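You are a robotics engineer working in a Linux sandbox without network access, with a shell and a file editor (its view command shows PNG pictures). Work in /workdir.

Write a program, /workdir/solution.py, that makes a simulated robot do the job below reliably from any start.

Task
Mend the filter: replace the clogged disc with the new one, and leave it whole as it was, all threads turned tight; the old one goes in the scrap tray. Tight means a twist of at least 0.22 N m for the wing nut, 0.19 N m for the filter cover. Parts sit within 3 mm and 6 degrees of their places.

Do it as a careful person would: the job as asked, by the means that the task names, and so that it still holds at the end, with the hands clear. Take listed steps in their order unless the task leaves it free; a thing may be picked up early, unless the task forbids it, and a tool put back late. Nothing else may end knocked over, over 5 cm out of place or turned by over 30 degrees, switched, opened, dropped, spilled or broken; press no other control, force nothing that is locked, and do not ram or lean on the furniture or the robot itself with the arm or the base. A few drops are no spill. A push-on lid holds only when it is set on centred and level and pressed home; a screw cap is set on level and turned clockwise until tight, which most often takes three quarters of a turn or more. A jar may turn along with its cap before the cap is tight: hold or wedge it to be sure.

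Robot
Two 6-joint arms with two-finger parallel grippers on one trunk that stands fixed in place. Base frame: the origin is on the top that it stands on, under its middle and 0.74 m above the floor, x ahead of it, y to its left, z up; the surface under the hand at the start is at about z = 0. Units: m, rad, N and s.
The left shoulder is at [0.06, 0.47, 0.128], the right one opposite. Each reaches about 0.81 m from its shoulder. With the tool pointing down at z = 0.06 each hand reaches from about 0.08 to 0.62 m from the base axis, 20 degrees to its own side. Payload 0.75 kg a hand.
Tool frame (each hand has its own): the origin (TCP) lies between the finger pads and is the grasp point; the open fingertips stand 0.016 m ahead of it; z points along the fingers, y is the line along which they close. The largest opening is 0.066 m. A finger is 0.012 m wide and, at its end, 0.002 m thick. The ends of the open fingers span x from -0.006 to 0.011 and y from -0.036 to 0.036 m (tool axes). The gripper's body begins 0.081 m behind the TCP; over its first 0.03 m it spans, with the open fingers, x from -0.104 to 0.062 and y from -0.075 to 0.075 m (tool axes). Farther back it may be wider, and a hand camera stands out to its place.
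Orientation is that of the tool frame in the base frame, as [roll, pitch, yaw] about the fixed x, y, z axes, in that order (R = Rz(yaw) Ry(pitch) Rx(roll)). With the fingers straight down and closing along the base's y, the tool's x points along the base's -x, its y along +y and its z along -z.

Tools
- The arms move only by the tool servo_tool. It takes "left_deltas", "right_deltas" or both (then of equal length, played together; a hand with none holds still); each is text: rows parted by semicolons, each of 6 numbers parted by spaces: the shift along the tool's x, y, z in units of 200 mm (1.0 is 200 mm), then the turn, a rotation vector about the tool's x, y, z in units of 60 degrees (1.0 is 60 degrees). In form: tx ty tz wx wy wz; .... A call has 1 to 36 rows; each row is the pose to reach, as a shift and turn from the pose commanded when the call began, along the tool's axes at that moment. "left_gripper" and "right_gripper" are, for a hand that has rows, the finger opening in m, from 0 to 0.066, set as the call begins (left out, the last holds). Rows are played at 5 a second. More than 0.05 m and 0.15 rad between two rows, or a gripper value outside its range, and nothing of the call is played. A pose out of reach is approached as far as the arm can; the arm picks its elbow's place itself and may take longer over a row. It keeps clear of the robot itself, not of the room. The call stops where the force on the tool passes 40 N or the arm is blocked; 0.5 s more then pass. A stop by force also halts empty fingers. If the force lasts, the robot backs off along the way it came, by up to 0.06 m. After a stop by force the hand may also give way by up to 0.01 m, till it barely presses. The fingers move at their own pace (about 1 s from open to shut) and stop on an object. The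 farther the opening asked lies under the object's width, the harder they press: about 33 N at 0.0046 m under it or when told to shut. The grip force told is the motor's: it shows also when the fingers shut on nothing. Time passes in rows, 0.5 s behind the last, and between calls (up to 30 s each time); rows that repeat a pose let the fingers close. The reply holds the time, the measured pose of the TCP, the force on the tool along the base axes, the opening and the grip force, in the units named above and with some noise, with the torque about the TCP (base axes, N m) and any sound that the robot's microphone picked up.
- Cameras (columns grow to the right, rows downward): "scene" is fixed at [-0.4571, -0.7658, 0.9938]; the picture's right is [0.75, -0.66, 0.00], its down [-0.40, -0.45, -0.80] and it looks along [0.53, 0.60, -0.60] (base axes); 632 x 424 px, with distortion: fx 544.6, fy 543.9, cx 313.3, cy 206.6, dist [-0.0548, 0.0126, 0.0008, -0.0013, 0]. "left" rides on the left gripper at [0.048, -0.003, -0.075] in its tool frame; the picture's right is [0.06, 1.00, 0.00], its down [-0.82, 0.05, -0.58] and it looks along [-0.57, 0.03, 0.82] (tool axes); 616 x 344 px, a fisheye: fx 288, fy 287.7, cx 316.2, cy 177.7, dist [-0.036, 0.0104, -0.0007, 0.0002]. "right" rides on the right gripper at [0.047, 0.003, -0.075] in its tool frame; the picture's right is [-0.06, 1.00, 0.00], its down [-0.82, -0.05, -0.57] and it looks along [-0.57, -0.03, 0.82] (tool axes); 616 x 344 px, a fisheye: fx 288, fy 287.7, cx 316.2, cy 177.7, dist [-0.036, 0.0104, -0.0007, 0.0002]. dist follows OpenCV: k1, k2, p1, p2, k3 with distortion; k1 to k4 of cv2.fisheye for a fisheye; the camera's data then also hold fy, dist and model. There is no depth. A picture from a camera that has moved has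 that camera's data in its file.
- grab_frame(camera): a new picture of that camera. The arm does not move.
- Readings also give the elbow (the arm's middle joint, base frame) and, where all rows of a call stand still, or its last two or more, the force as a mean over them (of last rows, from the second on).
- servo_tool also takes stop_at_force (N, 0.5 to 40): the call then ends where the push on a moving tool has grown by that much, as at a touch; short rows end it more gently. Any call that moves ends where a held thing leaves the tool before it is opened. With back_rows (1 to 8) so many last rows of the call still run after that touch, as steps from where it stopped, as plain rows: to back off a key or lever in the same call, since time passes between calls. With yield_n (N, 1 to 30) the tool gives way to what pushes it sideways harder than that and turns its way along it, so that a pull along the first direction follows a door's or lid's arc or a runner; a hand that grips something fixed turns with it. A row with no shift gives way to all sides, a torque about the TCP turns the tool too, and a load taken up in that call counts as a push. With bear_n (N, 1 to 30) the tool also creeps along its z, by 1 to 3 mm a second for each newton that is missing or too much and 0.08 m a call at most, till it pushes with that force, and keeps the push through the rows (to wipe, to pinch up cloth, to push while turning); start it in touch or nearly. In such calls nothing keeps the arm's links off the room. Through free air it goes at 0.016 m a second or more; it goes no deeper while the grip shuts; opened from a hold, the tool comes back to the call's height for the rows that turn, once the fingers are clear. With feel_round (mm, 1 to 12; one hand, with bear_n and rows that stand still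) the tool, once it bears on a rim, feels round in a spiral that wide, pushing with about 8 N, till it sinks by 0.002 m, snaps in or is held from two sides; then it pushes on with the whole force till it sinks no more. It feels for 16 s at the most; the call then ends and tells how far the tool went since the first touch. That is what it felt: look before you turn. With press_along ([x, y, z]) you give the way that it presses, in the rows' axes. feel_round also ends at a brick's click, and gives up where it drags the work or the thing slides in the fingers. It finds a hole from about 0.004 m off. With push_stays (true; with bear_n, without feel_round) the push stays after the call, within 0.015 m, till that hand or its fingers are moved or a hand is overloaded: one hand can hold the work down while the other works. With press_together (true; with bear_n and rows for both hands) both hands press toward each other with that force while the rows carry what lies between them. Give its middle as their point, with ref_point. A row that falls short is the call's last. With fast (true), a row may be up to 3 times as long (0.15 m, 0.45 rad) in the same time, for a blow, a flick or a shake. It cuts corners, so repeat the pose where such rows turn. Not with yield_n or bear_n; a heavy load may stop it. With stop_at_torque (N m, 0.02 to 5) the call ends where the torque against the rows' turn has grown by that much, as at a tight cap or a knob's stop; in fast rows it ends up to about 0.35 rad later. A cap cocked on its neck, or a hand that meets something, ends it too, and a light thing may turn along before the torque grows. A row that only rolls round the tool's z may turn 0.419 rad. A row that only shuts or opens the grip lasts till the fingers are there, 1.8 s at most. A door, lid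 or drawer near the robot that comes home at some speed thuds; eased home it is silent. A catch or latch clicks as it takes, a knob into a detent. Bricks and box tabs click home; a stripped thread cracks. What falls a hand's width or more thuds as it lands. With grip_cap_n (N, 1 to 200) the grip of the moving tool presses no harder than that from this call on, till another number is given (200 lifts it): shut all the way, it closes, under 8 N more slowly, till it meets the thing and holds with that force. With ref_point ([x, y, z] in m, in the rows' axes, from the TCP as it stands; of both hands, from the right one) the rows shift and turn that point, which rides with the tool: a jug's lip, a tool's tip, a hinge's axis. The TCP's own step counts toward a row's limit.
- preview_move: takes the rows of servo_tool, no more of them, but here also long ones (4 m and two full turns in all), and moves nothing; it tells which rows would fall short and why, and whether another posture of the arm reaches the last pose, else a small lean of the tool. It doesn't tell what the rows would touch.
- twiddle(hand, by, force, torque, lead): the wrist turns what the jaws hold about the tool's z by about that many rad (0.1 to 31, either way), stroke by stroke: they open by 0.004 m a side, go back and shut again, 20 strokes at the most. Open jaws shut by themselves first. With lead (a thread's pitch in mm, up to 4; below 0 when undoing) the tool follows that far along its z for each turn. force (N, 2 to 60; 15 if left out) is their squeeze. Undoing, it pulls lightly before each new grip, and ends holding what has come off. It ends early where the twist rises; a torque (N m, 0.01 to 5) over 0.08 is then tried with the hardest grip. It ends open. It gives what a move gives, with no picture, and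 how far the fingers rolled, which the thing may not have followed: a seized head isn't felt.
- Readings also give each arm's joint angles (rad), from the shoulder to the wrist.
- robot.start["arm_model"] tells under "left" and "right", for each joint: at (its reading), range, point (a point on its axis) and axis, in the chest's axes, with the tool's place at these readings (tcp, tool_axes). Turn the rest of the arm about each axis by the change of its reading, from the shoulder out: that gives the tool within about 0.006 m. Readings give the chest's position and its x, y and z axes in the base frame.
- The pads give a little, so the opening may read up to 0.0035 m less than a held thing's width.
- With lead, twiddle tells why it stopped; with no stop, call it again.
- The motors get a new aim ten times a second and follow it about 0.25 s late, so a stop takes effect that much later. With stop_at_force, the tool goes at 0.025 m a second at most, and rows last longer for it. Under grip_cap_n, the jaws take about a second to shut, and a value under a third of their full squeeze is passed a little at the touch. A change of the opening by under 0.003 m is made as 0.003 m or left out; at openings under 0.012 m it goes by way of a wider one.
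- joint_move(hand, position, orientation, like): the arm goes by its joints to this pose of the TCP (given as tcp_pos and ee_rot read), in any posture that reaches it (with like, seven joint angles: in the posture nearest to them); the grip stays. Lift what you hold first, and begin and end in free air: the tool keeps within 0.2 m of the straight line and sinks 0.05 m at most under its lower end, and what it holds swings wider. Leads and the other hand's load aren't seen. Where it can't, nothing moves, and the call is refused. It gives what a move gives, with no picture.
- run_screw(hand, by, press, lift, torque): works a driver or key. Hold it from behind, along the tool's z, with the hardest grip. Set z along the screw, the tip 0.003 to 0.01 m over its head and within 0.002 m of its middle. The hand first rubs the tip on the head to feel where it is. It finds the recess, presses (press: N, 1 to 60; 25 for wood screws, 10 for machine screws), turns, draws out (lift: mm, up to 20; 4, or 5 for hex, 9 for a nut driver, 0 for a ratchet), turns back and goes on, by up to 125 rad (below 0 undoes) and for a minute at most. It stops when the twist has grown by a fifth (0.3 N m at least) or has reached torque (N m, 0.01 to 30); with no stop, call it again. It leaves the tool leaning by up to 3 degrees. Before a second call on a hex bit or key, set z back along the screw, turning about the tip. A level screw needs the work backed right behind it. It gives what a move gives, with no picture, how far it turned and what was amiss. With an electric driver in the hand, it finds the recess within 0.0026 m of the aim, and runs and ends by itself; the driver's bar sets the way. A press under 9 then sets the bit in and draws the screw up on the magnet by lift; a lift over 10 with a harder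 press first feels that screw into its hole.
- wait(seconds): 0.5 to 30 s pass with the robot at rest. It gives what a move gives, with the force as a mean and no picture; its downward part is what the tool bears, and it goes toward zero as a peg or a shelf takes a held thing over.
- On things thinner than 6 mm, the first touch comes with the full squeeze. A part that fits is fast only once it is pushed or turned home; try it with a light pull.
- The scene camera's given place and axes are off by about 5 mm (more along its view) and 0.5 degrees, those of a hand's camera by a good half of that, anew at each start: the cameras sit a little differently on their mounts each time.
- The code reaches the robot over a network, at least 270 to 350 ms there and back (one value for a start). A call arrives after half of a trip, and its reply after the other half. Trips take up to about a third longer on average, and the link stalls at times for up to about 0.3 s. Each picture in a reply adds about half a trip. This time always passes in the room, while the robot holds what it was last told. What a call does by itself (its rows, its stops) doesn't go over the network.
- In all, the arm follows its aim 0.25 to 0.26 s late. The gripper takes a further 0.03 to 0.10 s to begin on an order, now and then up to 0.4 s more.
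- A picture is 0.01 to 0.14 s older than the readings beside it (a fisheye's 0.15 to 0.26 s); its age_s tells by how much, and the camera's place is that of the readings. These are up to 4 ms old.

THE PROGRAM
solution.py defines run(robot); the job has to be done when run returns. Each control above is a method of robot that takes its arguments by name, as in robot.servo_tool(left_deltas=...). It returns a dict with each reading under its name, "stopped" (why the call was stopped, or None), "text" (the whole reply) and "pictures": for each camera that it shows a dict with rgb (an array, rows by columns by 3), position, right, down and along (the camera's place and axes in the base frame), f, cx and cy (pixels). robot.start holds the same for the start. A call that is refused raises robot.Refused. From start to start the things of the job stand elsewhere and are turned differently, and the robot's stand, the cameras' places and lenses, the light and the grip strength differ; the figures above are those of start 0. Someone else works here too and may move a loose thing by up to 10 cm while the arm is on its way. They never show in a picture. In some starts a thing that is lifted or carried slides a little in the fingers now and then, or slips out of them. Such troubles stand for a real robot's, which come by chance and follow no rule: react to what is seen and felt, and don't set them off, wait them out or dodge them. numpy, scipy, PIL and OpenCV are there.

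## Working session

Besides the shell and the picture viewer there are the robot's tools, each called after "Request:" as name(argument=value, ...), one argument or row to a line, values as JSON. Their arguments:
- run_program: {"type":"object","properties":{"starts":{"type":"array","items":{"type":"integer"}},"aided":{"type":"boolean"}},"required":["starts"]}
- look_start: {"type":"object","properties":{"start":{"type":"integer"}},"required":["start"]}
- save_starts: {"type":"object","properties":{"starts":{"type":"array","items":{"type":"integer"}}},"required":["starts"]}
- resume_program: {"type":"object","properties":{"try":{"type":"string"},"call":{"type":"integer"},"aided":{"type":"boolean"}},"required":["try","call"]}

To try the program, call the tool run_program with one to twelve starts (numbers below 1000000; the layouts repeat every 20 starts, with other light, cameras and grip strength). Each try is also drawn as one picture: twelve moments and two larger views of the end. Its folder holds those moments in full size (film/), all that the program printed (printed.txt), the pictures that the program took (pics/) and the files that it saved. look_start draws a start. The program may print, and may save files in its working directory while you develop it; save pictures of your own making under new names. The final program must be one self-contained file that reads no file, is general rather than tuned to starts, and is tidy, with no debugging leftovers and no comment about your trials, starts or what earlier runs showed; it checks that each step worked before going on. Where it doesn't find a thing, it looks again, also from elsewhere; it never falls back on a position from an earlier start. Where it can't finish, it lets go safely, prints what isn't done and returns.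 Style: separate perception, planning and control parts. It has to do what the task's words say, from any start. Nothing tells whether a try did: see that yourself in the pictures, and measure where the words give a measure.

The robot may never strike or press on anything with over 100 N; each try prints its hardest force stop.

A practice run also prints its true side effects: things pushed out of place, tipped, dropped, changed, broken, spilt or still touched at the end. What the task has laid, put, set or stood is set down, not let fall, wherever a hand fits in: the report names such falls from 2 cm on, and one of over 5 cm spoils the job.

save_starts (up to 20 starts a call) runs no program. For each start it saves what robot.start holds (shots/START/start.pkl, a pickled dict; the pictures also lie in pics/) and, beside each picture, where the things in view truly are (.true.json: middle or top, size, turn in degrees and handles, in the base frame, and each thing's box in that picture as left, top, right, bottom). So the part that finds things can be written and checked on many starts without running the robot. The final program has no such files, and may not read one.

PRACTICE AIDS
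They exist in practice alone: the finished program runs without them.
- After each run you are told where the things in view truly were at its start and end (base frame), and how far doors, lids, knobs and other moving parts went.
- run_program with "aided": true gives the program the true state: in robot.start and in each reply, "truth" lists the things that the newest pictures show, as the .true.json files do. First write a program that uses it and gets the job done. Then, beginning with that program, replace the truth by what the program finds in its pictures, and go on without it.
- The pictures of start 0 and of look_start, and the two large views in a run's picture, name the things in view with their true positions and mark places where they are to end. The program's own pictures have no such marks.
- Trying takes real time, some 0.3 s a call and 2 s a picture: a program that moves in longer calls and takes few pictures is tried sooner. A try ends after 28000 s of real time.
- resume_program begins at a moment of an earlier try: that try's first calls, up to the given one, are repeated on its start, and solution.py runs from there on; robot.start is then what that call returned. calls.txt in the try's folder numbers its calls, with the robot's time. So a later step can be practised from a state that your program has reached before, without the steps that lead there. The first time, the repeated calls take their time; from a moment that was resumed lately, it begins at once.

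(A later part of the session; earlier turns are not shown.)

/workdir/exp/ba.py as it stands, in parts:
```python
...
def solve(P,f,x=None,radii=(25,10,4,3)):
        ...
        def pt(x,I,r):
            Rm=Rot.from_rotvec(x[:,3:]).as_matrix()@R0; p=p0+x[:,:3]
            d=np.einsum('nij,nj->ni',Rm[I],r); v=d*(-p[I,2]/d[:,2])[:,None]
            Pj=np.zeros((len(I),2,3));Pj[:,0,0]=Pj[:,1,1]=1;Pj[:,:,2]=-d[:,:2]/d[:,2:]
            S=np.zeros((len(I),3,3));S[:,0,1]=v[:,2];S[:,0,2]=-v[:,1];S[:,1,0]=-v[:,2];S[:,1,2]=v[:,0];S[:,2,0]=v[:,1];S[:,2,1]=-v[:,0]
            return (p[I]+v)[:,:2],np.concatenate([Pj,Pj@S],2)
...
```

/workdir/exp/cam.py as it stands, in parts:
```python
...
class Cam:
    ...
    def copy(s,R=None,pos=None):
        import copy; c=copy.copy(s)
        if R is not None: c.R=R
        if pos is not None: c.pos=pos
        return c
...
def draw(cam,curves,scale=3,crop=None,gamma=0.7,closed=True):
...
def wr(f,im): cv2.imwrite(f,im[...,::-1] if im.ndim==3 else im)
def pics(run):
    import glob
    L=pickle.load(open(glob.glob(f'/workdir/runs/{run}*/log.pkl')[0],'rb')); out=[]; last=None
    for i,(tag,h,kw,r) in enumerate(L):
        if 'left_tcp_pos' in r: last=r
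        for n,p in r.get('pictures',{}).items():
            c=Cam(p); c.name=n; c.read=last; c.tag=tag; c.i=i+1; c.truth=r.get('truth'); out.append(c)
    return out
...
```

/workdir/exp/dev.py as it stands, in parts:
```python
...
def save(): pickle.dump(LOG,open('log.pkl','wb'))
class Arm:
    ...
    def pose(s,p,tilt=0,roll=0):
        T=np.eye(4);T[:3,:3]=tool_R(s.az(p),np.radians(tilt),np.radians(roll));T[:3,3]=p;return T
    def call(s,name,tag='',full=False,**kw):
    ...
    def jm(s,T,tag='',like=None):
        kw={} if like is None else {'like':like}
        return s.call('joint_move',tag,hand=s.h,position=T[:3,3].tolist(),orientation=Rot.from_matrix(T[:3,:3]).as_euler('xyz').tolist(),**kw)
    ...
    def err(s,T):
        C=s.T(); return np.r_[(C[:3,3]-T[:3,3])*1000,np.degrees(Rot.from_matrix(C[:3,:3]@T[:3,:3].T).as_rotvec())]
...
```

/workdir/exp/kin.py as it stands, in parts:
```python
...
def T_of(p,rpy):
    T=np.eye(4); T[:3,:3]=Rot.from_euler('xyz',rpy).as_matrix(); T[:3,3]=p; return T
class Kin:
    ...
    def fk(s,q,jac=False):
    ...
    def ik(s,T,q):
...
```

```bash
cd /workdir/exp && python3 ba.py 004_start15 > ../tmp/o15.txt; cat > fitm.py <<'EOF'
import sys
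from ba import *
st=pickle.load(open('/workdir/shots/0/start.pkl','rb'))
def chain(k,q):
    T=np.eye(4); P=[];A=[]
    for i in range(6):
        P.append(T[:3,:3]@k.pt[i]+T[:3,3]); A.append(T[:3,:3]@k.ax[i])
        E=np.eye(4); E[:3,:3]=Rot.from_rotvec(k.ax[i]*(q[i]-k.at[i])).as_matrix(); E[:3,3]=k.pt[i]-E[:3,:3]@k.pt[i]
        T=T@E
    return np.array(P),np.array(A),T@k.T0
def sk(v): return np.array([[0,-v[2],v[1]],[v[2],0,-v[0]],[-v[1],v[0],0]])
def design(k,c):
    q=np.array(c.read[c.name+'_joint angles'])[Kin.IDX]
    P,A,T=chain(k,q)
    J=np.vstack([np.cross(A,c.pos-P).T,A.T])
    masses=[((P[1]+P[2])/2,0.8,1),((P[2]+P[4])/2,0.7,2),(T[:3,3]-0.12*T[:3,2]-0.01*T[:3,0],0.9,5)]
    tau=np.array([sum(np.cross(p-P[i],[0,0,-9.8*m])@A[i] for p,m,l in masses if l>=i) for i in range(6)])
    return J,tau,T,q
for run in ['004_start6','004_start2','004_start15']:
  P=[c for c in pics(run) if c.name!='scene']; x,cnt=pickle.load(open(f'/workdir/tmp/ba_{run}.pkl','rb'))
  for sag in [0,1]:
    rows=[];y=[]
    for c,v in zip(P,x):
        k=Kin(st['arm_model'][c.name],st['chest position']); J,tau,T,q=design(k,c)
        M=np.zeros((6,6));M[:3,:3]=M[3:,3:]=T[:3,:3]
        B=np.hstack([J,(J*tau)[:,1:5]*sag,M]); Z=B*0
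        gauge=np.zeros((6,4)); gauge[0,0]=gauge[1,1]=1; gauge[:3,2]=np.cross([0,0,1],c.pos);gauge[5,2]=1;gauge[:3,3]=c.pos
        rows.append(np.hstack([B,Z,gauge] if c.name=='left' else [Z,B,gauge]));y.append(v)
    A=np.array(rows);y=np.array(y); w=np.r_[[1/0.0005]*3,[1/0.0015]*3]
    pr=1/np.r_[np.tile(np.r_[[0.05]*6,[0.01]*4,[0.003]*3,[0.006]*3],2),[0.1]*4]
    sol=np.linalg.lstsq(np.vstack([(A*w[:,None]).reshape(-1,A.shape[2]),np.diag(pr)]),np.r_[(y*w).ravel(),pr*0],rcond=None)[0]
    e=y-A@sol
    print(run,sag,'rms mm',e[:,:3].std(0)*1000,'deg',np.degrees(e[:,3:].std(0)))
    for o in (0,16): print('   off',np.degrees(sol[o:o+6]),'sag',np.degrees(sol[o+6:o+10]),'mount',sol[o+10:o+13]*1000,np.degrees(sol[o+13:o+16]))
    print('   gauge',sol[32:]*1000)
  if run=='004_start2':
    for c,v in zip(P,e): print(c.name[0],np.array(c.read[c.name+'_joint angles'])[Kin.IDX],v[:3]*1000,np.degrees(v[3:]))
EOF
python3 fitm.py
```

```text
004_start6 0 rms mm [0.299 0.248 0.399] deg [0.055 0.039 0.075]
   off [ 0.109  0.216 -0.132 -1.943  1.318  1.772] sag [-0.  0.  0.  0.] mount [-3.848 -0.761  0.108] [-0.104  0.131 -0.015]
   off [ 0.822  0.834 -0.738 -1.489 -0.355  1.087] sag [-0. -0.  0.  0.] mount [ 0.016 -0.74  -3.08 ] [ 0.092 -0.071  0.021]
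   gauge [-1.523 -0.94  -5.148 -1.012]
004_start6 1 rms mm [0.3   0.256 0.367] deg [0.055 0.033 0.075]
   off [ 0.11   0.333 -0.077 -1.943  1.301  1.766] sag [-0.011 -0.026 -0.08  -0.025] mount [-3.849 -0.766  0.087] [-0.106  0.132 -0.013]
   off [ 0.801  0.85  -1.038 -1.483 -0.353  1.074] sag [-0.007  0.082  0.039  0.174] mount [-0.037 -0.76  -2.904] [ 0.097 -0.094  0.021]
   gauge [-1.711 -0.797 -5.008 -0.63 ]
004_start2 0 rms mm [0.345 0.329 0.48 ] deg [0.061 0.054 0.061]
   off [ 1.21   0.325 -0.035 -4.184 -0.866  3.579] sag [-0. -0.  0. -0.] mount [-2.968 -0.496 -1.291] [-0.157 -0.191 -0.044]
   off [ 0.023  0.137 -0.066  0.587 -1.959  0.423] sag [ 0.  0.  0. -0.] mount [-2.617 -0.833  6.608] [ 0.223 -0.099  0.014]
   gauge [ -4.259   2.082 -10.131   7.111]
004_start2 1 rms mm [0.324 0.296 0.403] deg [0.059 0.051 0.062]
   off [ 1.174  0.272  0.61  -4.187 -0.811  3.573] sag [ 0.004 -0.187 -0.035  0.274] mount [-2.963 -0.503 -1.038] [-0.153 -0.204 -0.045]
   off [-0.013  0.521  0.122  0.588 -1.966  0.361] sag [-0.076 -0.059  0.058 -0.233] mount [-2.484 -0.838  6.226] [ 0.216 -0.117  0.013]
   gauge [ -4.348   1.988 -10.656   6.633]
l [ 1.009 -0.293  1.646  0.     1.796  0.005] [-0.179 -0.039  0.332] [-0.037 -0.045 -0.035]
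l [ 1.117  0.169  1.236 -0.002  1.726  0.005] [-0.223  0.311 -0.025] [-0.059 -0.051 -0.02 ]
l [ 1.129  0.223  1.204 -0.003  1.717 -0.876] [-0.021 -0.016  0.16 ] [ 0.019 -0.007 -0.021]
l [ 1.129  0.225  1.203  0.002  1.714 -1.745] [ 0.11  -0.073  0.139] [-0.006 -0.035 -0.038]
l [ 1.127  0.225  1.21   0.002  1.705 -2.618] [-0.005 -0.262  0.092] [ 0.054 -0.022 -0.062]
l [ 1.129  0.225  1.21  -0.005  1.71  -1.318] [-0.2    0.124 -0.117] [ 0.024 -0.016 -0.036]
l [ 1.127  0.225  1.213  0.002  1.719 -0.003] [-0.074  0.443 -0.334] [-0.075 -0.054 -0.027]
l [1.127 0.225 1.215 0.002 1.709 0.869] [-0.163 -0.117  0.203] [-0.003 -0.039 -0.063]
l [1.129 0.223 1.213 0.002 1.709 1.747] [0.198 0.029 0.081] [ 0.06  -0.012 -0.01 ]
l [1.129 0.218 1.21  0.    1.71  2.616] [-0.12   0.067  0.129] [ 0.01  -0.038  0.004]
l [1.127 0.216 1.21  0.    1.709 1.316] [ 0.088 -0.236  0.225] [ 0.014 -0.027 -0.033]
l [ 1.169  0.105  1.372 -0.003  1.323  0.002] [-0.054 -0.041 -0.331] [ 0.065 -0.048  0.009]
l [1.168 0.023 1.302 0.    1.306 0.   ] [-0.289 -0.794  0.755] [ 0.157 -0.055 -0.04 ]
l [ 1.183  0.072  1.426  0.002  1.829 -0.003] [ 0.212 -0.35   0.3  ] [0.071 0.077 0.028]
l [ 1.246 -0.22   1.859  0.002  1.538 -0.002] [ 0.133  0.205 -0.399] [0.059 0.053 0.038]
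l [ 1.253 -0.201  2.135  0.003  1.182  0.003] [ 0.302  0.462 -0.368] [0.01  0.098 0.113]
l [ 1.255 -0.07   2.25  -0.005  0.955  0.005] [ 0.32   0.104 -0.019] [-0.031  0.053  0.19 ]
l [ 1.244 -0.37   2.588 -0.003  0.426 -0.002] [ 0.469  0.331 -0.835] [-0.036  0.016  0.122]
l [ 0.803 -0.401  2.234  0.012  1.299  0.674] [ 0.313 -0.324  0.733] [-0.008 -0.006  0.089]
l [ 0.929 -0.401  2.065  0.003  1.477 -1.042] [-0.133  0.138 -0.285] [-0.02  -0.016  0.041]
l [ 1.112 -0.639  2.117 -0.005  1.243 -2.62 ] [-0.334 -0.219 -0.349] [-0.016 -0.114 -0.053]
l [ 1.112 -0.391  1.89  -0.002  1.627 -1.751] [-0.071 -0.205 -0.508] [ 0.034  0.022 -0.021]
l [ 0.782 -0.478  1.799  0.005  1.843 -0.003] [-0.28  -0.485  0.579] [-0.032 -0.137 -0.056]
r [ 1.002 -0.326  1.73  -0.005  1.745 -0.003] [-0.212  0.174 -0.12 ] [-0.035  0.002 -0.048]
r [ 1.166 -0.028  1.494 -0.007  1.67  -0.866] [0.003 0.046 0.136] [0.007 0.01  0.015]
r [ 1.161 -0.023  1.491  0.002  1.672  0.866] [ 0.036 -0.039  0.334] [-0.061  0.006 -0.059]
r [ 1.157 -0.023  1.492  0.002  1.67   2.089] [-0.073  0.174  0.522] [-0.012  0.032 -0.004]
r [ 1.299 -0.047  1.894 -0.005  1.306  0.014] [0.47  0.04  0.065] [0.02  0.043 0.023]
r [ 1.293 -0.258  2.292  0.012  0.679 -0.014] [ 0.727 -0.248 -0.271] [0.133 0.032 0.114]
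r [ 1.218 -0.188  1.751  0.     1.126  0.   ] [0.198 0.743 0.43 ] [-0.154  0.031 -0.042]
r [ 0.817 -0.323  2.292  0.007  1.185  0.003] [-1.147  0.059 -0.923] [ 0.045 -0.081  0.022]
004_start15 0 rms mm [0.245 0.222 0.267] deg [0.035 0.057 0.043]
   off [ 1.603  0.036 -0.094 -3.26  -0.982  2.398] sag [-0.  0. -0.  0.] mount [-3.101 -1.812 -0.212] [ 0.299 -0.404 -0.017]
   off [-1.008 -0.267 -0.002  2.248  0.982  0.871] sag [-0. -0. -0. -0.] mount [-6.215 -2.022  1.994] [-0.123 -0.408  0.031]
   gauge [ 0.739  4.79  -6.308 -1.64 ]
004_start15 1 rms mm [0.242 0.212 0.246] deg [0.037 0.052 0.042]
   off [ 1.611  0.121 -0.028 -3.262 -0.988  2.39 ] sag [-0.009 -0.029 -0.341 -0.013] mount [-3.06  -1.82  -0.258] [ 0.3   -0.393 -0.015]
   off [-1.012 -0.346  0.426  2.242  0.977  0.886] sag [ 0.01  -0.103  0.027 -0.09 ] mount [-6.197 -2.015  1.93 ] [-0.128 -0.394  0.031]
   gauge [ 0.76   4.924 -5.985 -1.695]
```

```bash
cd /workdir && sed -i 's/^LOG=\[\]/LOG=[]\nimport builtins\n_F=open("trace.txt","w") if os.path.basename(os.getcwd())[:1].isdigit() else None\ndef print(*a): builtins.print(*a,file=_F,flush=True)/' exp/dev.py && cat > solution.py <<'EOF'
import sys; sys.path.insert(0,'/workdir/exp')
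from dev import *
def run(robot):
  try:
    L=Arm(robot,'left'); R=Arm(robot,'right')
    T=L.pose(np.array([0.18,0.02,0.24]))
    T1=L.pose(np.array([0.18,0.07,0.28]))
    L.jm(T1); L.call('wait',seconds=1);print('E',L.err(T1))
    L.call('wait',seconds=3);print('E',L.err(T1))
    L.jm(T); 
    cmd=T.copy()
    def rep(tag):
        qc=L.k.ik(cmd,L.q()); print('E',tag,(cmd[:3,3]-T[:3,3])*1000,L.err(T),'dq',(L.q()-qc)*1000,L.last['left_ft_force'])
    rep('jm')
    for s in [0.5,1,2,5]:
        L.call('wait',seconds=s);rep('wait')
    for ax in [2,0,1]:
        for sg in [1]*6+[-1]*10+[1]*4:
            d=np.zeros(6); d[ax]=sg*0.001
            L.rows([d]); cmd[:3,3]+=cmd[:3,:3]@d[:3]; rep(ax)
        L.call('wait',seconds=2);rep('wait')
    for d in [0.03,-0.03,-0.03,0.03]:
        for ax in [0,1]:
            v=np.zeros(6); v[ax]=d
            L.rows([v/2,v]); cmd[:3,3]+=cmd[:3,:3]@v[:3]; rep('big')
            L.call('wait',seconds=1);rep('wait')
            L.call('wait',seconds=3);rep('wait')
  finally: save()
EOF
```

```text
(no output)
```

Request:
run_program(
  starts=[2],
  aided=true,
)

```text
start 2: the program ran to its end; ended at 150 s after 95 calls; force stops 0; side effects: none; picture: runs/005_start2/film.png
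truly, at the start (base frame, m): disc middle [0.109, 0.02, 0.007], turned -26.0 degrees; yellow disc middle [0.24, 0.05, 0.087], turned -90.0 degrees; blue disc middle [0.24, 0.05, 0.101], turned -90.0 degrees; yellow disc middle [0.24, 0.05, 0.115], turned -90.0 degrees; blue disc middle [0.24, 0.05, 0.129], turned -90.0 degrees; pressure ring middle [0.24, 0.05, 0.142], turned -90.0 degrees; wing nut middle [0.24, 0.05, 0.158], turned -90.0 degrees; filter cover middle [0.24, 0.05, 0.124], turned -90.0 degrees; clogged disc middle [0.24, 0.05, 0.073], turned -90.0 degrees; scrap tray top [0.31, -0.22, 0.004], turned -90.0 degrees; scrap tray middle [0.31, -0.22, 0.013], turned -90.0 degrees; leaflet middle [0.504, 0.003, 0.133], turned -92.0 degrees
truly, at the end (base frame, m): disc middle [0.109, 0.02, 0.007], turned -26.0 degrees; yellow disc middle [0.24, 0.05, 0.087], turned -90.0 degrees; blue disc middle [0.24, 0.05, 0.101], turned -90.0 degrees; yellow disc middle [0.24, 0.05, 0.115], turned -90.0 degrees; blue disc middle [0.24, 0.05, 0.129], turned -90.0 degrees; pressure ring middle [0.24, 0.05, 0.142], turned -90.0 degrees; wing nut middle [0.24, 0.05, 0.158], turned -90.0 degrees; filter cover middle [0.24, 0.05, 0.124], turned -90.0 degrees; clogged disc middle [0.24, 0.05, 0.073], turned -90.0 degrees; scrap tray top [0.31, -0.22, 0.004], turned -90.0 degrees; scrap tray middle [0.31, -0.22, 0.013], turned -90.0 degrees; leaflet middle [0.504, 0.003, 0.133], turned -92.0 degrees
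```

```bash
cd /workdir && grep '^E' runs/005_start2/trace.txt | python3 -c "
import sys,re
for l in sys.stdin: print(re.sub(r'-?\d+\.\d*',lambda m:'%.1f'%float(m.group()),re.sub(r'\s+',' ',l)))"
```

```text
E [ 2.3 -4.8 -16.6 2.1 0.7 0.4] 
E [ 2.3 -4.8 -16.6 2.1 0.7 0.4] 
E jm [0.0 0.0 0.0] [ 0.7 3.5 -6.0 1.3 0.4 0.1] dq [-4.0 3.1 16.9 2.1 4.6 -1.1] [-3.8, 13.1, -6.2] 
E wait [0.0 0.0 0.0] [ 1.0 2.9 -6.1 1.2 0.4 0.1] dq [-4.0 3.1 15.9 2.1 3.6 -1.1] [-3.0, 13.8, -6.6] 
E wait [0.0 0.0 0.0] [ 1.0 2.9 -6.1 1.2 0.4 0.1] dq [-4.0 3.1 15.9 2.1 3.6 -1.1] [-4.1, 13.5, -5.5] 
E wait [0.0 0.0 0.0] [ 1.0 2.9 -6.1 1.2 0.4 0.1] dq [-4.0 3.1 15.9 2.1 3.6 -1.1] [-3.7, 13.9, -5.7] 
E wait [0.0 0.0 0.0] [ 1.0 2.8 -6.1 1.2 0.4 0.1] dq [-4.0 3.1 15.9 2.1 3.6 -1.1] [-3.6, 13.2, -5.4] 
E 2 [ 0.0 0.0 -1.0] [ 1.0 1.6 -6.4 1.0 0.4 0.2] dq [-4.0 4.0 11.1 2.1 1.5 -1.1] [-0.7, 5.7, -0.9] 
E 2 [ 0.0 0.0 -2.0] [ 0.1 1.5 -6.6 1.0 0.4 0.1] dq [-3.0 6.9 6.3 2.1 5.4 -1.1] [-2.7, 9.9, -4.5] 
E 2 [ 0.0 0.0 -3.0] [ 0.4 0.0 -6.7 0.6 0.3 0.0] dq [-1.0 7.8 1.5 2.1 4.3 -1.1] [0.6, -2.5, 4.1] 
E 2 [ 0.0 0.0 -4.0] [ 0.5 -0.5 -6.7 0.5 0.2 0.0] dq [-1.0 8.6 -3.2 2.1 5.2 -1.1] [0.1, -2.3, 3.7] 
E 2 [ 0.0 0.0 -5.0] [ 0.7 -0.9 -6.6 0.4 0.2 0.1] dq [-1.0 9.4 -7.8 2.1 7.0 -1.1] [1.1, -2.2, 4.4] 
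E 2 [ 0.0 0.0 -6.0] [ 0.6 -0.3 -9.9 0.6 0.3 0.1] dq [-1.0 10.2 -4.5 2.1 5.9 -1.1] [0.7, -4.5, 4.9] 
E 2 [ 0.0 0.0 -5.0] [ 0.6 -0.3 -10.0 0.6 0.3 0.1] dq [-1.0 9.4 2.2 2.1 0.0 -1.1] [-1.4, 3.4, 0.4] 
E 2 [ 0.0 0.0 -4.0] [ 0.5 -0.2 -10.0 0.6 0.3 0.1] dq [-1.0 8.6 6.8 2.1 -1.8 -1.1] [-1.5, 8.1, -3.6] 
E 2 [ 0.0 0.0 -3.0] [ 0.6 0.1 -9.8 0.9 0.3 0.1] dq [-1.0 7.8 11.5 2.1 -2.7 -1.1] [-3.0, 11.7, -6.0] 
E 2 [ 0.0 0.0 -2.0] [ 0.1 0.7 -9.2 0.9 0.3 0.1] dq [-1.0 6.9 13.3 2.1 -2.6 -1.1] [-3.6, 13.8, -7.1] 
E 2 [ 0.0 0.0 -1.0] [ 0.2 0.5 -8.5 1.0 0.4 0.1] dq [-1.0 6.0 16.1 2.1 -5.5 -1.1] [-3.3, 13.0, -7.2] 
E 2 [0.0 0.0 0.0] [ 0.4 0.4 -6.9 0.9 0.3 0.1] dq [-1.0 5.1 15.9 2.1 -5.4 -1.1] [-4.5, 14.2, -7.1] 
E 2 [0.0 0.0 1.0] [ 0.4 0.7 -5.2 0.9 0.3 0.1] dq [-1.0 6.2 11.7 2.1 -2.4 -1.1] [-4.1, 14.4, -7.1] 
E 2 [0.0 0.0 2.0] [ 0.0 0.9 -4.0 0.9 0.3 0.1] dq [-1.0 5.3 11.6 2.1 -1.3 -1.1 ] [-3.0, 13.5, -6.4] 
E 2 [0.0 0.0 3.0] [ 0.2 0.6 -3.2 0.9 0.3 0.1] dq [-1.0 5.3 12.6 2.1 -3.3 -1.1] [-3.8, 13.6, -8.1] 
E 2 [0.0 0.0 4.0] [ 0.2 0.3 -2.2 0.9 0.3 0.1] dq [-1.0 6.3 12.6 2.1 -4.3 -1.1] [-2.8, 14.4, -7.5] 
E 2 [0.0 0.0 3.0] [ 0.2 0.2 -2.2 0.9 0.3 0.1] dq [-1.0 7.3 7.6 2.1 -0.3 -1.1] [-1.9, 8.0, -3.6] 
E 2 [0.0 0.0 2.0] [ 0.2 0.2 -2.2 0.9 0.3 0.1] dq [-1.0 8.3 2.6 2.1 3.7 -1.1 ] [-0.5, 3.8, 0.1] 
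E 2 [0.0 0.0 1.0] [ 0.5 -0.3 -2.5 0.6 0.3 0.0] dq [-1.0 9.2 -2.3 2.1 5.6 -1.1] [0.7, -2.2, 4.1] 
E 2 [0.0 0.0 0.0] [ 0.4 -0.2 -5.5 0.9 0.3 0.1] dq [-1.0 10.1 1.9 2.1 3.6 -1.1] [1.8, -6.0, 6.4] 
E wait [0.0 0.0 0.0] [ 0.4 -0.2 -5.6 0.9 0.3 0.1] dq [-1.0 10.1 1.9 2.1 3.6 -1.1] [1.6, -6.2, 5.9] 
E 0 [-0.3 1.0 0.0 ] [ 0.4 -0.1 -8.0 1.0 0.4 0.0] dq [-1.0 14.7 2.7 2.1 0.2 -1.1 ] [1.7, -7.3, 4.9] 
E 0 [-0.5 1.9 0.0 ] [ 0.5 0.5 -9.4 1.2 0.4 0.1 ] dq [-1.0 19.2 1.5 2.1 2.8 -1.1] [2.2, -9.6, 6.1] 
E 0 [-0.8 2.9 0.0 ] [ 0.6 0.8 -10.3 1.4 0.5 0.1] dq [-1.0 23.7 -4.5 2.1 4.4 -1.1] [2.4, -9.9, 4.7] 
E 0 [-1.0 3.9 0.0 ] [ 0.0 1.0 -12.1 1.5 0.5 0.1] dq [-1.0 28.2 -4.5 2.1 3.0 -1.1] [2.6, -11.0, 5.9] 
E 0 [-1.3 4.8 0.0 ] [ 0.1 1.4 -14.0 1.7 0.5 0.1] dq [-1.0 32.6 -5.5 2.1 3.5 -1.1] [3.0, -12.8, 5.3] 
E 0 [-1.5 5.8 0.0 ] [ 0.0 1.9 -15.7 2.0 0.6 0.1] dq [-1.0 39.0 -5.3 2.1 4.9 -1.1] [3.9, -13.2, 6.3] 
E 0 [-1.3 4.8 0.0 ] [ 0.1 1.8 -16.0 2.0 0.6 0.1] dq [-1.0 34.6 2.5 2.1 0.5 -1.1] [3.4, -13.7, 6.3] 
E 0 [-1.0 3.9 0.0 ] [ 0.0 1.9 -16.1 2.0 0.6 0.1] dq [-1.0 28.2 9.5 2.1 -2.0 -1.1] [-1.1, 4.0, -3.0] 
E 0 [-0.8 2.9 0.0 ] [ 0.1 1.5 -15.4 1.9 0.6 0.0] dq [-1.0 23.7 15.5 2.1 -4.6 -1.1] [-2.0, 7.8, -6.6] 
E 0 [-0.5 1.9 0.0 ] [ 0.3 1.1 -14.1 1.7 0.5 0.0] dq [-1.0 19.2 16.5 2.1 -5.2 -1.1] [-2.1, 9.3, -6.8] 
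E 0 [-0.3 1.0 0.0 ] [ 0.5 0.9 -10.7 1.4 0.5 -0.0] dq [-1.0 14.7 11.7 2.1 -2.8 -2.1 ] [-3.0, 9.9, -6.8] 
E 0 [0.0 0.0 0.0] [ 0.6 0.3 -8.3 1.1 0.4 -0.1] dq [-1.0 10.1 11.9 2.1 -2.4 -2.1] [-3.4, 11.7, -7.0] 
E 0 [ 0.3 -1.0 0.0 ] [ 0.6 0.1 -7.9 1.0 0.4 -0.1 ] dq [-1.0 5.5 17.1 2.1 -5.1 -2.1] [-3.1, 12.6, -7.2] 
E 0 [ 0.5 -1.9 0.0 ] [ 0.5 -0.4 -6.7 0.8 0.4 -0.0] dq [-1.0 0.9 21.5 2.1 -7.8 -2.1] [-4.6, 14.4, -7.9] 
E 0 [ 0.8 -2.9 0.0 ] [ 0.9 -1.7 -6.0 0.8 0.4 -0.0] dq [-1.0 1.3 16.9 2.1 -3.6 -2.1] [-4.0, 14.3, -7.4] 
E 0 [ 1.0 -3.9 0.0 ] [ 1.1 -2.4 -7.0 0.8 0.4 -0.0] dq [-1.0 2.6 20.4 2.1 -6.4 -2.1 ] [-4.6, 13.9, -7.2] 
E 0 [ 0.8 -2.9 0.0 ] [ 1.1 -2.4 -7.0 0.8 0.4 -0.0] dq [-1.0 7.3 10.9 2.1 -3.6 -2.1] [-3.5, 12.2, -6.3] 
E 0 [ 0.5 -1.9 0.0 ] [ 1.1 -2.4 -7.0 0.8 0.4 -0.0] dq [-1.0 11.9 3.5 2.1 -0.8 -2.1] [-1.7, 5.2, -2.0] 
E 0 [ 0.3 -1.0 0.0 ] [ 1.1 -2.4 -7.2 0.9 0.4 -0.0] dq [-1.0 16.5 -1.9 2.1 1.9 -2.1] [1.8, -6.6, 3.8] 
E 0 [0.0 0.0 0.0] [ 0.8 -1.6 -9.2 1.2 0.5 -0.0] dq [-1.0 21.1 -2.1 2.1 3.6 -2.1] [1.9, -9.0, 4.7] 
E wait [0.0 0.0 0.0] [ 0.8 -1.6 -9.3 1.2 0.5 -0.0] dq [-1.0 21.1 -2.1 2.1 3.6 -2.1] [1.5, -8.8, 4.7] 
E 1 [1.0 0.3 0.0 ] [ 0.8 -1.4 -10.0 1.3 0.5 -0.0] dq [ 1.2 21.1 1.9 2.1 3.6 0.1] [1.5, -10.3, 5.3] 
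E 1 [1.9 0.5 0.0 ] [ 1.1 -1.3 -10.1 1.3 0.4 -0.1 ] dq [ 1.3 21.1 1.9 2.1 3.6 0.2] [1.5, -7.8, 4.4] 
E 1 [2.9 0.8 0.0 ] [ 2.1 -0.9 -11.2 1.5 0.5 -0.1] dq [ 2.5 21.1 4.9 2.1 1.6 0.4] [2.0, -9.1, 5.4] 
E 1 [3.9 1.0 0.0 ] [ 2.6 -0.8 -11.2 1.5 0.5 -0.1] dq [ 2.6 21.1 5.0 2.1 1.5 0.5] [1.0, -7.0, 3.6] 
E 1 [4.8 1.3 0.0 ] [ 3.7 -0.3 -12.0 1.5 0.5 -0.1] dq [ 2.8 21.0 7.1 2.1 -0.5 -0.4] [2.6, -10.3, 6.4] 
E 1 [5.8 1.5 0.0 ] [ 5.2 0.0 -11.9 1.5 0.6 -0.1] dq [ 1.9 21.0 7.2 2.1 -0.5 -2.2] [0.1, -3.3, 1.4] 
E 1 [4.8 1.3 0.0 ] [ 5.2 0.0 -11.9 1.5 0.6 -0.1] dq [-0.2 21.0 7.1 2.1 -0.5 -4.4] [0.6, -3.9, 2.1] 
E 1 [3.9 1.0 0.0 ] [ 5.2 0.0 -11.9 1.5 0.6 -0.1] dq [-2.4 21.1 7.0 2.1 -0.5 -6.5] [-0.9, 0.7, -1.6] 
E 1 [2.9 0.8 0.0 ] [ 4.4 -0.2 -12.2 1.5 0.6 -0.3] dq [-3.5 21.1 8.9 2.1 -0.4 -6.6] [0.0, 1.1, 0.1] 
E 1 [1.9 0.5 0.0 ] [ 3.6 -0.5 -12.0 1.5 0.5 -0.3] dq [-3.7 21.1 8.9 2.1 -0.4 -6.8] [-0.5, 0.5, -0.2] 
E 1 [1.0 0.3 0.0 ] [ 2.9 -0.6 -12.1 1.5 0.5 -0.3] dq [-3.8 21.1 8.9 2.1 -0.4 -6.9] [-1.0, -0.1, -1.3] 
E 1 [0.0 0.0 0.0] [ 1.9 -0.8 -11.9 1.5 0.5 -0.3] dq [-4.0 21.1 8.9 2.1 -0.4 -8.1] [0.1, 2.9, -1.1] 
E 1 [-1.0 -0.3 0.0 ] [ 0.8 -1.0 -12.1 1.5 0.5 -0.3] dq [-5.1 21.1 8.9 2.1 -0.4 -8.2] [0.1, 0.7, -0.6] 
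E 1 [-1.9 -0.5 0.0 ] [ 0.2 -1.3 -12.2 1.5 0.5 -0.3] dq [-5.3 21.1 8.9 2.1 -0.4 -6.4] [0.1, 0.3, -0.3] 
E 1 [-2.9 -0.8 0.0 ] [ -0.8 -1.4 -12.2 1.5 0.5 -0.3] dq [-5.4 21.1 8.9 2.1 -0.4 -7.5] [0.7, 0.3, -1.0] 
E 1 [-3.9 -1.0 0.0 ] [ -2.7 -1.9 -11.8 1.5 0.5 -0.1] dq [-2.5 21.1 9.0 2.1 -0.5 -5.7] [0.9, -0.6, 0.2] 
E 1 [-2.9 -0.8 0.0 ] [ -2.7 -1.9 -11.8 1.5 0.5 -0.1] dq [-0.4 21.1 8.9 2.1 -0.4 -3.5 ] [1.6, -5.0, 2.8] 
E 1 [-1.9 -0.5 0.0 ] [ -2.7 -1.9 -11.8 1.5 0.5 -0.1] dq [ 1.7 21.1 8.9 2.1 -0.4 -1.4] [-0.1, 1.8, -1.6] 
E 1 [-1.0 -0.3 0.0 ] [ -2.0 -2.1 -12.2 1.4 0.5 -0.1 ] dq [ 1.9 21.1 8.9 2.1 -2.4 0.8] [2.3, -9.1, 6.1] 
E 1 [0.0 0.0 0.0] [ -1.2 -2.0 -12.1 1.4 0.5 -0.0] dq [ 2.0 21.1 8.9 2.1 -2.4 2.9] [1.3, -7.1, 4.2] 
E wait [0.0 0.0 0.0] [ -1.2 -2.0 -12.1 1.4 0.5 -0.0] dq [ 2.0 21.1 8.9 2.1 -2.4 2.9] [1.2, -6.9, 4.2] 
E big [-7.7 29.0 0.0 ] [ -7.7 24.5 -17.3 2.3 0.7 -0.0] dq [ 2.0 42.4 -2.5 2.1 2.8 0.9] [4.3, -12.6, 4.8] 
E wait [-7.7 29.0 0.0 ] [ -7.6 25.0 -17.6 2.3 0.7 -0.0] dq [ 2.0 40.4 1.5 2.1 0.8 0.9] [3.9, -15.0, 4.9] 
E wait [-7.7 29.0 0.0 ] [ -7.6 25.0 -17.6 2.3 0.7 -0.0] dq [ 1.0 40.4 1.5 2.1 0.8 0.9] [3.7, -14.3, 5.8] 
E big [21.3 36.7 0.0 ] [ 20.5 33.6 -18.1 2.3 0.9 -0.1] dq [ 2.8 34.3 8.4 2.2 -2.1 1.6] [2.5, -6.3, -0.3] 
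E wait [21.3 36.7 0.0 ] [ 20.8 33.7 -18.1 2.3 0.9 -0.1] dq [ 1.8 34.3 8.4 2.2 -2.1 -0.4] [2.1, -6.6, 0.7] 
E wait [21.3 36.7 0.0 ] [ 20.8 33.7 -18.1 2.3 0.9 -0.1] dq [ 1.8 34.3 8.4 2.2 -2.1 -0.4] [2.1, -7.4, -0.1] 
E big [29.0 7.7 0.0 ] [28.8 9.3 -6.9 0.8 0.4 -0.1] dq [-1.7 2.7 20.9 2.1 -6.0 -2.8] [-3.1, 13.7, -6.8] 
E wait [29.0 7.7 0.0 ] [29.2 8.5 -6.4 0.8 0.4 -0.1] dq [-1.7 3.7 13.9 2.1 -5.0 -2.8] [-5.7, 12.9, -7.0] 
E wait [29.0 7.7 0.0 ] [29.2 8.5 -6.4 0.8 0.4 -0.1] dq [-1.7 3.7 13.9 2.1 -5.0 -2.8] [-4.7, 14.5, -7.0] 
E big [0.0 0.0 0.0] [ 2.2 0.5 -5.5 0.9 0.3 -0.3 ] dq [-6.0 10.1 2.9 2.1 1.6 -9.1] [-4.4, 14.1, -7.6] 
E wait [0.0 0.0 0.0] [ 2.1 0.4 -5.5 0.9 0.3 -0.3 ] dq [-4.0 10.1 2.9 2.1 1.6 -9.1] [-2.7, 14.4, -7.2] 
E wait [0.0 0.0 0.0] [ 2.1 0.4 -5.5 0.9 0.3 -0.3 ] dq [-4.0 10.1 2.9 2.1 1.6 -9.1] [-3.1, 13.7, -8.7] 
E big [ 7.7 -29.0 0.0 ] [ 8.0 -27.5 -6.5 1.0 0.4 -0.3] dq [-1.0 -0.6 25.2 2.1 -6.0 -4.1] [-4.0, 16.4, -8.9] 
E wait [ 7.7 -29.0 0.0 ] [ 8.1 -28.3 -6.3 0.9 0.3 -0.3 ] dq [-1.0 4.4 15.2 2.1 -4.0 -4.1] [-4.6, 17.4, -9.0] 
E wait [ 7.7 -29.0 0.0 ] [ 8.1 -28.3 -6.3 0.9 0.3 -0.3 ] dq [-1.0 4.4 15.2 2.1 -4.0 -4.1] [-4.7, 17.1, -8.8] 
E big [-21.3 -36.7 0.0 ] [-19.9 -36.0 -7.6 1.0 0.4 -0.3] dq [-3.4 1.6 21.2 2.0 -7.2 -7.5 ] [-2.1, 11.3, -5.1] 
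E wait [-21.3 -36.7 0.0 ] [-20.1 -36.0 -7.6 1.0 0.4 -0.3] dq [-3.4 1.6 21.2 2.0 -7.2 -7.5 ] [-0.9, 10.4, -4.4] 
E wait [-21.3 -36.7 0.0 ] [-20.1 -36.0 -7.6 1.0 0.4 -0.3] dq [-3.4 1.6 21.2 2.0 -7.2 -7.5 ] [-2.6, 11.2, -4.5] 
E big [-29.0 -7.7 0.0 ] [-26.4 -11.1 -20.8 2.4 0.7 -0.2] dq [-4.3 40.7 6.9 2.0 -3.0 -7.4] [4.0, -15.7, 5.8] 
E wait [-29.0 -7.7 0.0 ] [-26.4 -10.5 -21.4 2.5 0.7 -0.3] dq [-4.3 38.7 11.9 2.0 -5.0 -7.4] [4.2, -16.2, 5.7] 
E wait [-29.0 -7.7 0.0 ] [-26.4 -10.5 -21.4 2.5 0.7 -0.3] dq [-4.3 37.7 11.9 2.0 -5.0 -7.4] [3.5, -16.0, 6.6] 
E big [0.0 0.0 0.0] [ -0.4 -3.7 -19.8 2.4 0.7 -0.0] dq [ 2.0 38.1 6.9 2.1 -2.4 2.9 ] [4.0, -15.6, 5.8] 
E wait [0.0 0.0 0.0] [ 0.1 -3.5 -19.8 2.4 0.7 -0.0] dq [ 1.0 38.1 6.9 2.1 -2.4 0.9] [3.0, -14.7, 5.3] 
E wait [0.0 0.0 0.0] [ 0.1 -3.5 -19.8 2.4 0.7 -0.0] dq [ 1.0 38.1 6.9 2.1 -2.4 0.9] [3.3, -14.9, 5.3] 
```

```bash
cd /workdir/exp && cat > lag.py <<'EOF'
import pickle,glob,sys
from kin import *
np.set_printoptions(precision=2,suppress=True,linewidth=170)
st=pickle.load(open('/workdir/shots/2/start.pkl','rb'))
k=Kin(st['arm_model']['left'],st['chest position'])
L=pickle.load(open('/workdir/runs/005_start2/log.pkl','rb'))
D=[]
for tag,h,kw,r in L:
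    if 'position' in kw: cmd=T_of(kw['position'],kw['orientation'])
    elif 'left_deltas' in kw:
        v=np.array(kw['left_deltas'].split(';')[-1].split(),float); cmd=cmd.copy(); cmd[:3,3]+=cmd[:3,:3]@v[:3]*0.2
    q=np.array(r['left_joint angles'])[Kin.IDX]; qc=k.ik(cmd,q); T,J=k.fk(q,True)
    tau=J.T@np.r_[r['left_ft_force'],r['left_moment']]
    D.append(np.r_[(qc-q)*1000,tau,(T[:3,3]-r['left_tcp_pos'])*1000])
D=np.array(D)
for i in range(6):
    p=np.polyfit(D[:,6+i],D[:,i],1); print(i,'lag=',p,'res',np.std(np.polyval(p,D[:,6+i])-D[:,i]).round(2),'lag range',D[:,i].min().round(1),D[:,i].max().round(1),'tau',D[:,6+i].min().round(2),D[:,6+i].max().round(2))
print(D[:,12:].mean(0),D[:,12:].std(0))
print(D[:30,[1,7,2,8,4,10]])
EOF
python3 lag.py
```

```text
0 lag= [-2.47  1.21] res 1.96 lag range -2.8 6.0 tau -0.67 0.58
1 lag= [  5.54 -18.15] res 10.19 lag range -44.2 0.6 tau -2.12 2.43
2 lag= [-1.69 -7.42] res 5.19 lag range -25.2 7.8 tau -4.18 4.44
3 lag= [-0.04 -2.1 ] res 0.02 lag range -2.2 -2.0 tau -0.32 0.23
4 lag= [0.6  0.32] res 3.41 lag range -7.8 7.8 tau -3.08 3.34
5 lag= [-65.72   2.98] res 2.76 lag range -9.9 9.1 tau -0.04 0.07
[-0.26  0.03 -0.04] [0.27 0.2  0.37]
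[[-44.15  -0.92   7.38  -3.74  -7.82  -2.49]
 [-37.15  -0.71  -2.62  -3.6    0.18  -2.47]
 [-37.15  -0.82  -2.62  -3.88   0.18  -2.68]
 [ -3.13   1.66 -16.87   4.04  -4.59   2.92]
 [ -3.13   1.83 -15.87   4.26  -3.59   3.06]
 [ -3.13   1.3  -15.87   3.91  -3.59   3.03]
 [ -3.13   1.37 -15.87   4.02  -3.59   3.1 ]
 [ -3.13   1.27 -15.87   3.79  -3.59   2.92]
 [ -4.03   0.05 -11.05   1.33  -1.51   1.37]
 [ -6.91   1.17  -6.27   2.98  -5.41   2.19]
 [ -7.76  -1.37  -1.53  -1.31  -4.3   -0.23]
 [ -8.6   -1.28   3.18  -1.21  -5.17  -0.23]
 [ -9.41  -1.54   7.85  -1.39  -7.03  -0.22]
 [-10.2   -1.61   4.48  -1.9   -5.87  -0.68]
 [ -9.41  -0.61  -2.15   0.38  -0.03   0.67]
 [ -8.6    0.62  -6.82   2.07   1.83   1.41]
 [ -7.76   1.34 -11.53   3.35   2.7    2.17]
 [ -6.91   1.6  -13.27   3.97   2.59   2.59]
 [ -6.03   1.71 -16.05   3.85   5.49   2.41]
 [ -5.13   1.51 -15.87   4.04   5.41   2.72]
 [ -6.21   1.5  -11.73   4.04   2.35   2.76]
 [ -5.26   1.26 -11.63   3.63   1.31   2.52]
 [ -5.3    2.01 -12.57   4.16   3.28   2.57]
 [ -6.31   1.66 -12.55   4.03   4.27   2.67]
 [ -7.3    0.73  -7.57   2.17   0.28   1.59]
 [ -8.26  -0.28  -2.63   0.69  -3.69   0.94]
 [ -9.21  -1.42   2.27  -1.29  -5.65  -0.22]
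 [-10.13  -2.12  -1.87  -2.58  -3.59  -1.03]
 [-10.13  -1.83  -1.87  -2.41  -3.59  -1.03]
 [-14.68  -1.3   -2.68  -2.33  -0.23  -1.28]]
```

```bash
mkdir -p /workdir/src && cd /workdir/src && cat > p1_geometry.py <<'EOF'
# ----------------------------------------------------------------------------
# Geometry: poses, arm kinematics, cameras
# ----------------------------------------------------------------------------

def rotation(vector):
    return cv2.Rodrigues(np.asarray(vector, float))[0]


def rotation_vector(matrix):
    return Rotation.from_matrix(matrix).as_rotvec()


def pose(position, axes):
    T = np.eye(4)
    T[:3, :3], T[:3, 3] = axes, position
    return T


def pose_gap(target, now):
    """Shift and turn (base axes) that lead from one pose to another."""
    return np.r_[target[:3, 3] - now[:3, 3], rotation_vector(target[:3, :3] @ now[:3, :3].T)]


def transform(T, points):
    return np.asarray(points, float) @ T[:3, :3].T + T[:3, 3]


def at(xy, z):
    return np.array([xy[0], xy[1], z], float)


def heading(angle):
    return np.array([np.cos(angle), np.sin(angle)])


def wrap(angle, period=2 * np.pi):
    return (angle + period / 2) % period - period / 2


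def circle(radius, count=72):
    a = np.linspace(0, 2 * np.pi, count, endpoint=False)
    return radius * np.stack([np.cos(a), np.sin(a), 0 * a], -1)


class Kinematics:
    """The six moving joints of one arm."""

    JOINTS = [0, 1, 3, 4, 5, 6]

    def __init__(self, model, chest):
        self.rest = np.array(model["at"])[self.JOINTS]
        self.limits = np.array(model["range"])[self.JOINTS]
        self.points = transform(chest, np.array(model["point"])[self.JOINTS])
        axes = np.array(model["axis"])[self.JOINTS] @ chest[:3, :3].T
        self.axes = axes / np.linalg.norm(axes, axis=1, keepdims=True)
        tool_axes = Rotation.from_matrix(np.array(model["tool_axes"]).T).as_matrix()
        self.tool = chest @ pose(model["tcp"], tool_axes)
        self.shoulder = self.points[1]

    def chain(self, q):
        """Tool pose, and a point and the direction of every joint axis."""
        T, points, axes = np.eye(4), [], []
        for point, axis, turn in zip(self.points, self.axes, q - self.rest):
            points.append(T[:3, :3] @ point + T[:3, 3])
            axes.append(T[:3, :3] @ axis)
            R = rotation(axis * turn)
            T = T @ pose(point - R @ point, R)
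        return T @ self.tool, np.array(points), np.array(axes)

    def forward(self, q):
        return self.chain(q)[0]

    def jacobian(self, q, point=None):
        T, points, axes = self.chain(q)
        point = T[:3, 3] if point is None else point
        return T, np.vstack([np.cross(axes, point - points).T, axes.T])

    def inverse(self, target, seed):
        q = np.array(seed, float)
        for _ in range(60):
            T, J = self.jacobian(q)
            gap = pose_gap(target, T)
            if np.abs(gap).max() < 1e-5:
                return q
            step = np.linalg.solve(J.T @ J + 1e-6 * np.eye(6), J.T @ gap)
            q += step * min(1.0, 0.3 / np.abs(step).max())
        return None


class View:
    """One picture with its lens and the pose of its camera."""

    def __init__(self, picture):
        self.rgb = picture["rgb"]
        axes = np.array([picture["right"], picture["down"], picture["along"]]).T
        self.read_pose = pose(picture["position"], Rotation.from_matrix(axes).as_matrix())
        self.pose = self.read_pose
        self.focal = np.array([picture["f"], picture.get("fy", picture["f"])])
        self.centre = np.array([picture["cx"], picture["cy"]])
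        self.dist = np.array(picture.get("dist", np.zeros(5)), float)
        self.fisheye = picture.get("model") == "fisheye"

    @property
    def position(self):
        return self.pose[:3, 3]

    def pixels(self, local):
        """Pixels of points given in the camera's own axes."""
        k = self.dist
        if self.fisheye:
            r = np.hypot(local[..., 0], local[..., 1]) + 1e-12
            t = np.arctan2(r, local[..., 2])
            t2 = t * t
            flat = local[..., :2] * (t * (1 + t2 * (k[0] + t2 * (k[1] + t2 * (k[2] + t2 * k[3])))) / r)[..., None]
        else:
            depth = np.maximum(local[..., 2], 1e-3)
            a, b = np.clip(local[..., 0] / depth, -1.5, 1.5), np.clip(local[..., 1] / depth, -1.5, 1.5)
            r2 = a * a + b * b
            gain = 1 + r2 * (k[0] + r2 * (k[1] + r2 * k[4]))
            flat = np.stack([a * gain + 2 * k[2] * a * b + k[3] * (r2 + 2 * a * a),
                             b * gain + k[2] * (r2 + 2 * b * b) + 2 * k[3] * a * b], -1)
        return flat * self.focal + self.centre

    def project(self, points):
        return self.pixels((np.asarray(points, float) - self.position) @ self.pose[:3, :3])

    def rays(self, pixels):
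        """Unit directions, in base axes, through the given pixels."""
        flat = (np.asarray(pixels, float) - self.centre) / self.focal
        guess = flat.copy()
        for _ in range(8):
            if self.fisheye:
                t = np.linalg.norm(guess, axis=-1, keepdims=True) + 1e-12
                local = np.concatenate([guess * np.sin(t) / t, np.cos(t)], -1)
            else:
                local = np.concatenate([guess, np.ones_like(guess[..., :1])], -1)
            guess = guess + flat - (self.pixels(local) - self.centre) / self.focal
        return local / np.linalg.norm(local, axis=-1, keepdims=True) @ self.pose[:3, :3].T

    def on_level(self, pixels, z):
        """Where the rays through the pixels meet the level z."""
        rays = self.rays(pixels)
        return self.position + rays * (z - self.position[2]) / np.minimum(rays[..., 2:], -1e-3)

    def sample(self, image, pixels, outside=0):
        grid = np.asarray(pixels, np.float32)
        flat = grid.reshape(-1, grid.shape[-2], 2)
        values = cv2.remap(image, flat[..., 0], flat[..., 1], cv2.INTER_LINEAR, borderValue=outside)
        return values.reshape(grid.shape[:-1] + image.shape[2:])


EOF
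cat > p0_head.py <<'EOF'
import cv2
import numpy as np
from scipy import ndimage, optimize
from scipy.spatial.transform import Rotation

EOF
cd ../exp && cat > tips.py <<'EOF'
from ba import *
import pickle
P=pics('003')
out=[]
for c in [P[0],P[5],P[6],P[7]]:
    T=T_of(c.read[c.name+'_tcp_pos'],c.read[c.name+'_ee_rot']); w=c.read[c.name+'_grip_width']
    pts=[np.array([[x,s*w/2,z] for z in np.arange(0.016,-0.03,-0.004) for x in (-0.006,0.006)])@T[:3,:3].T+T[:3,3] for s in (-1,1)]
    out.append(draw(c,pts,4,(190,95,440,200),gamma=0.4))
wr('../tmp/m.png',np.vstack([np.hstack(out[:2]),np.hstack(out[2:])]))
EOF
python3 tips.py
```

```text
(no output)
```

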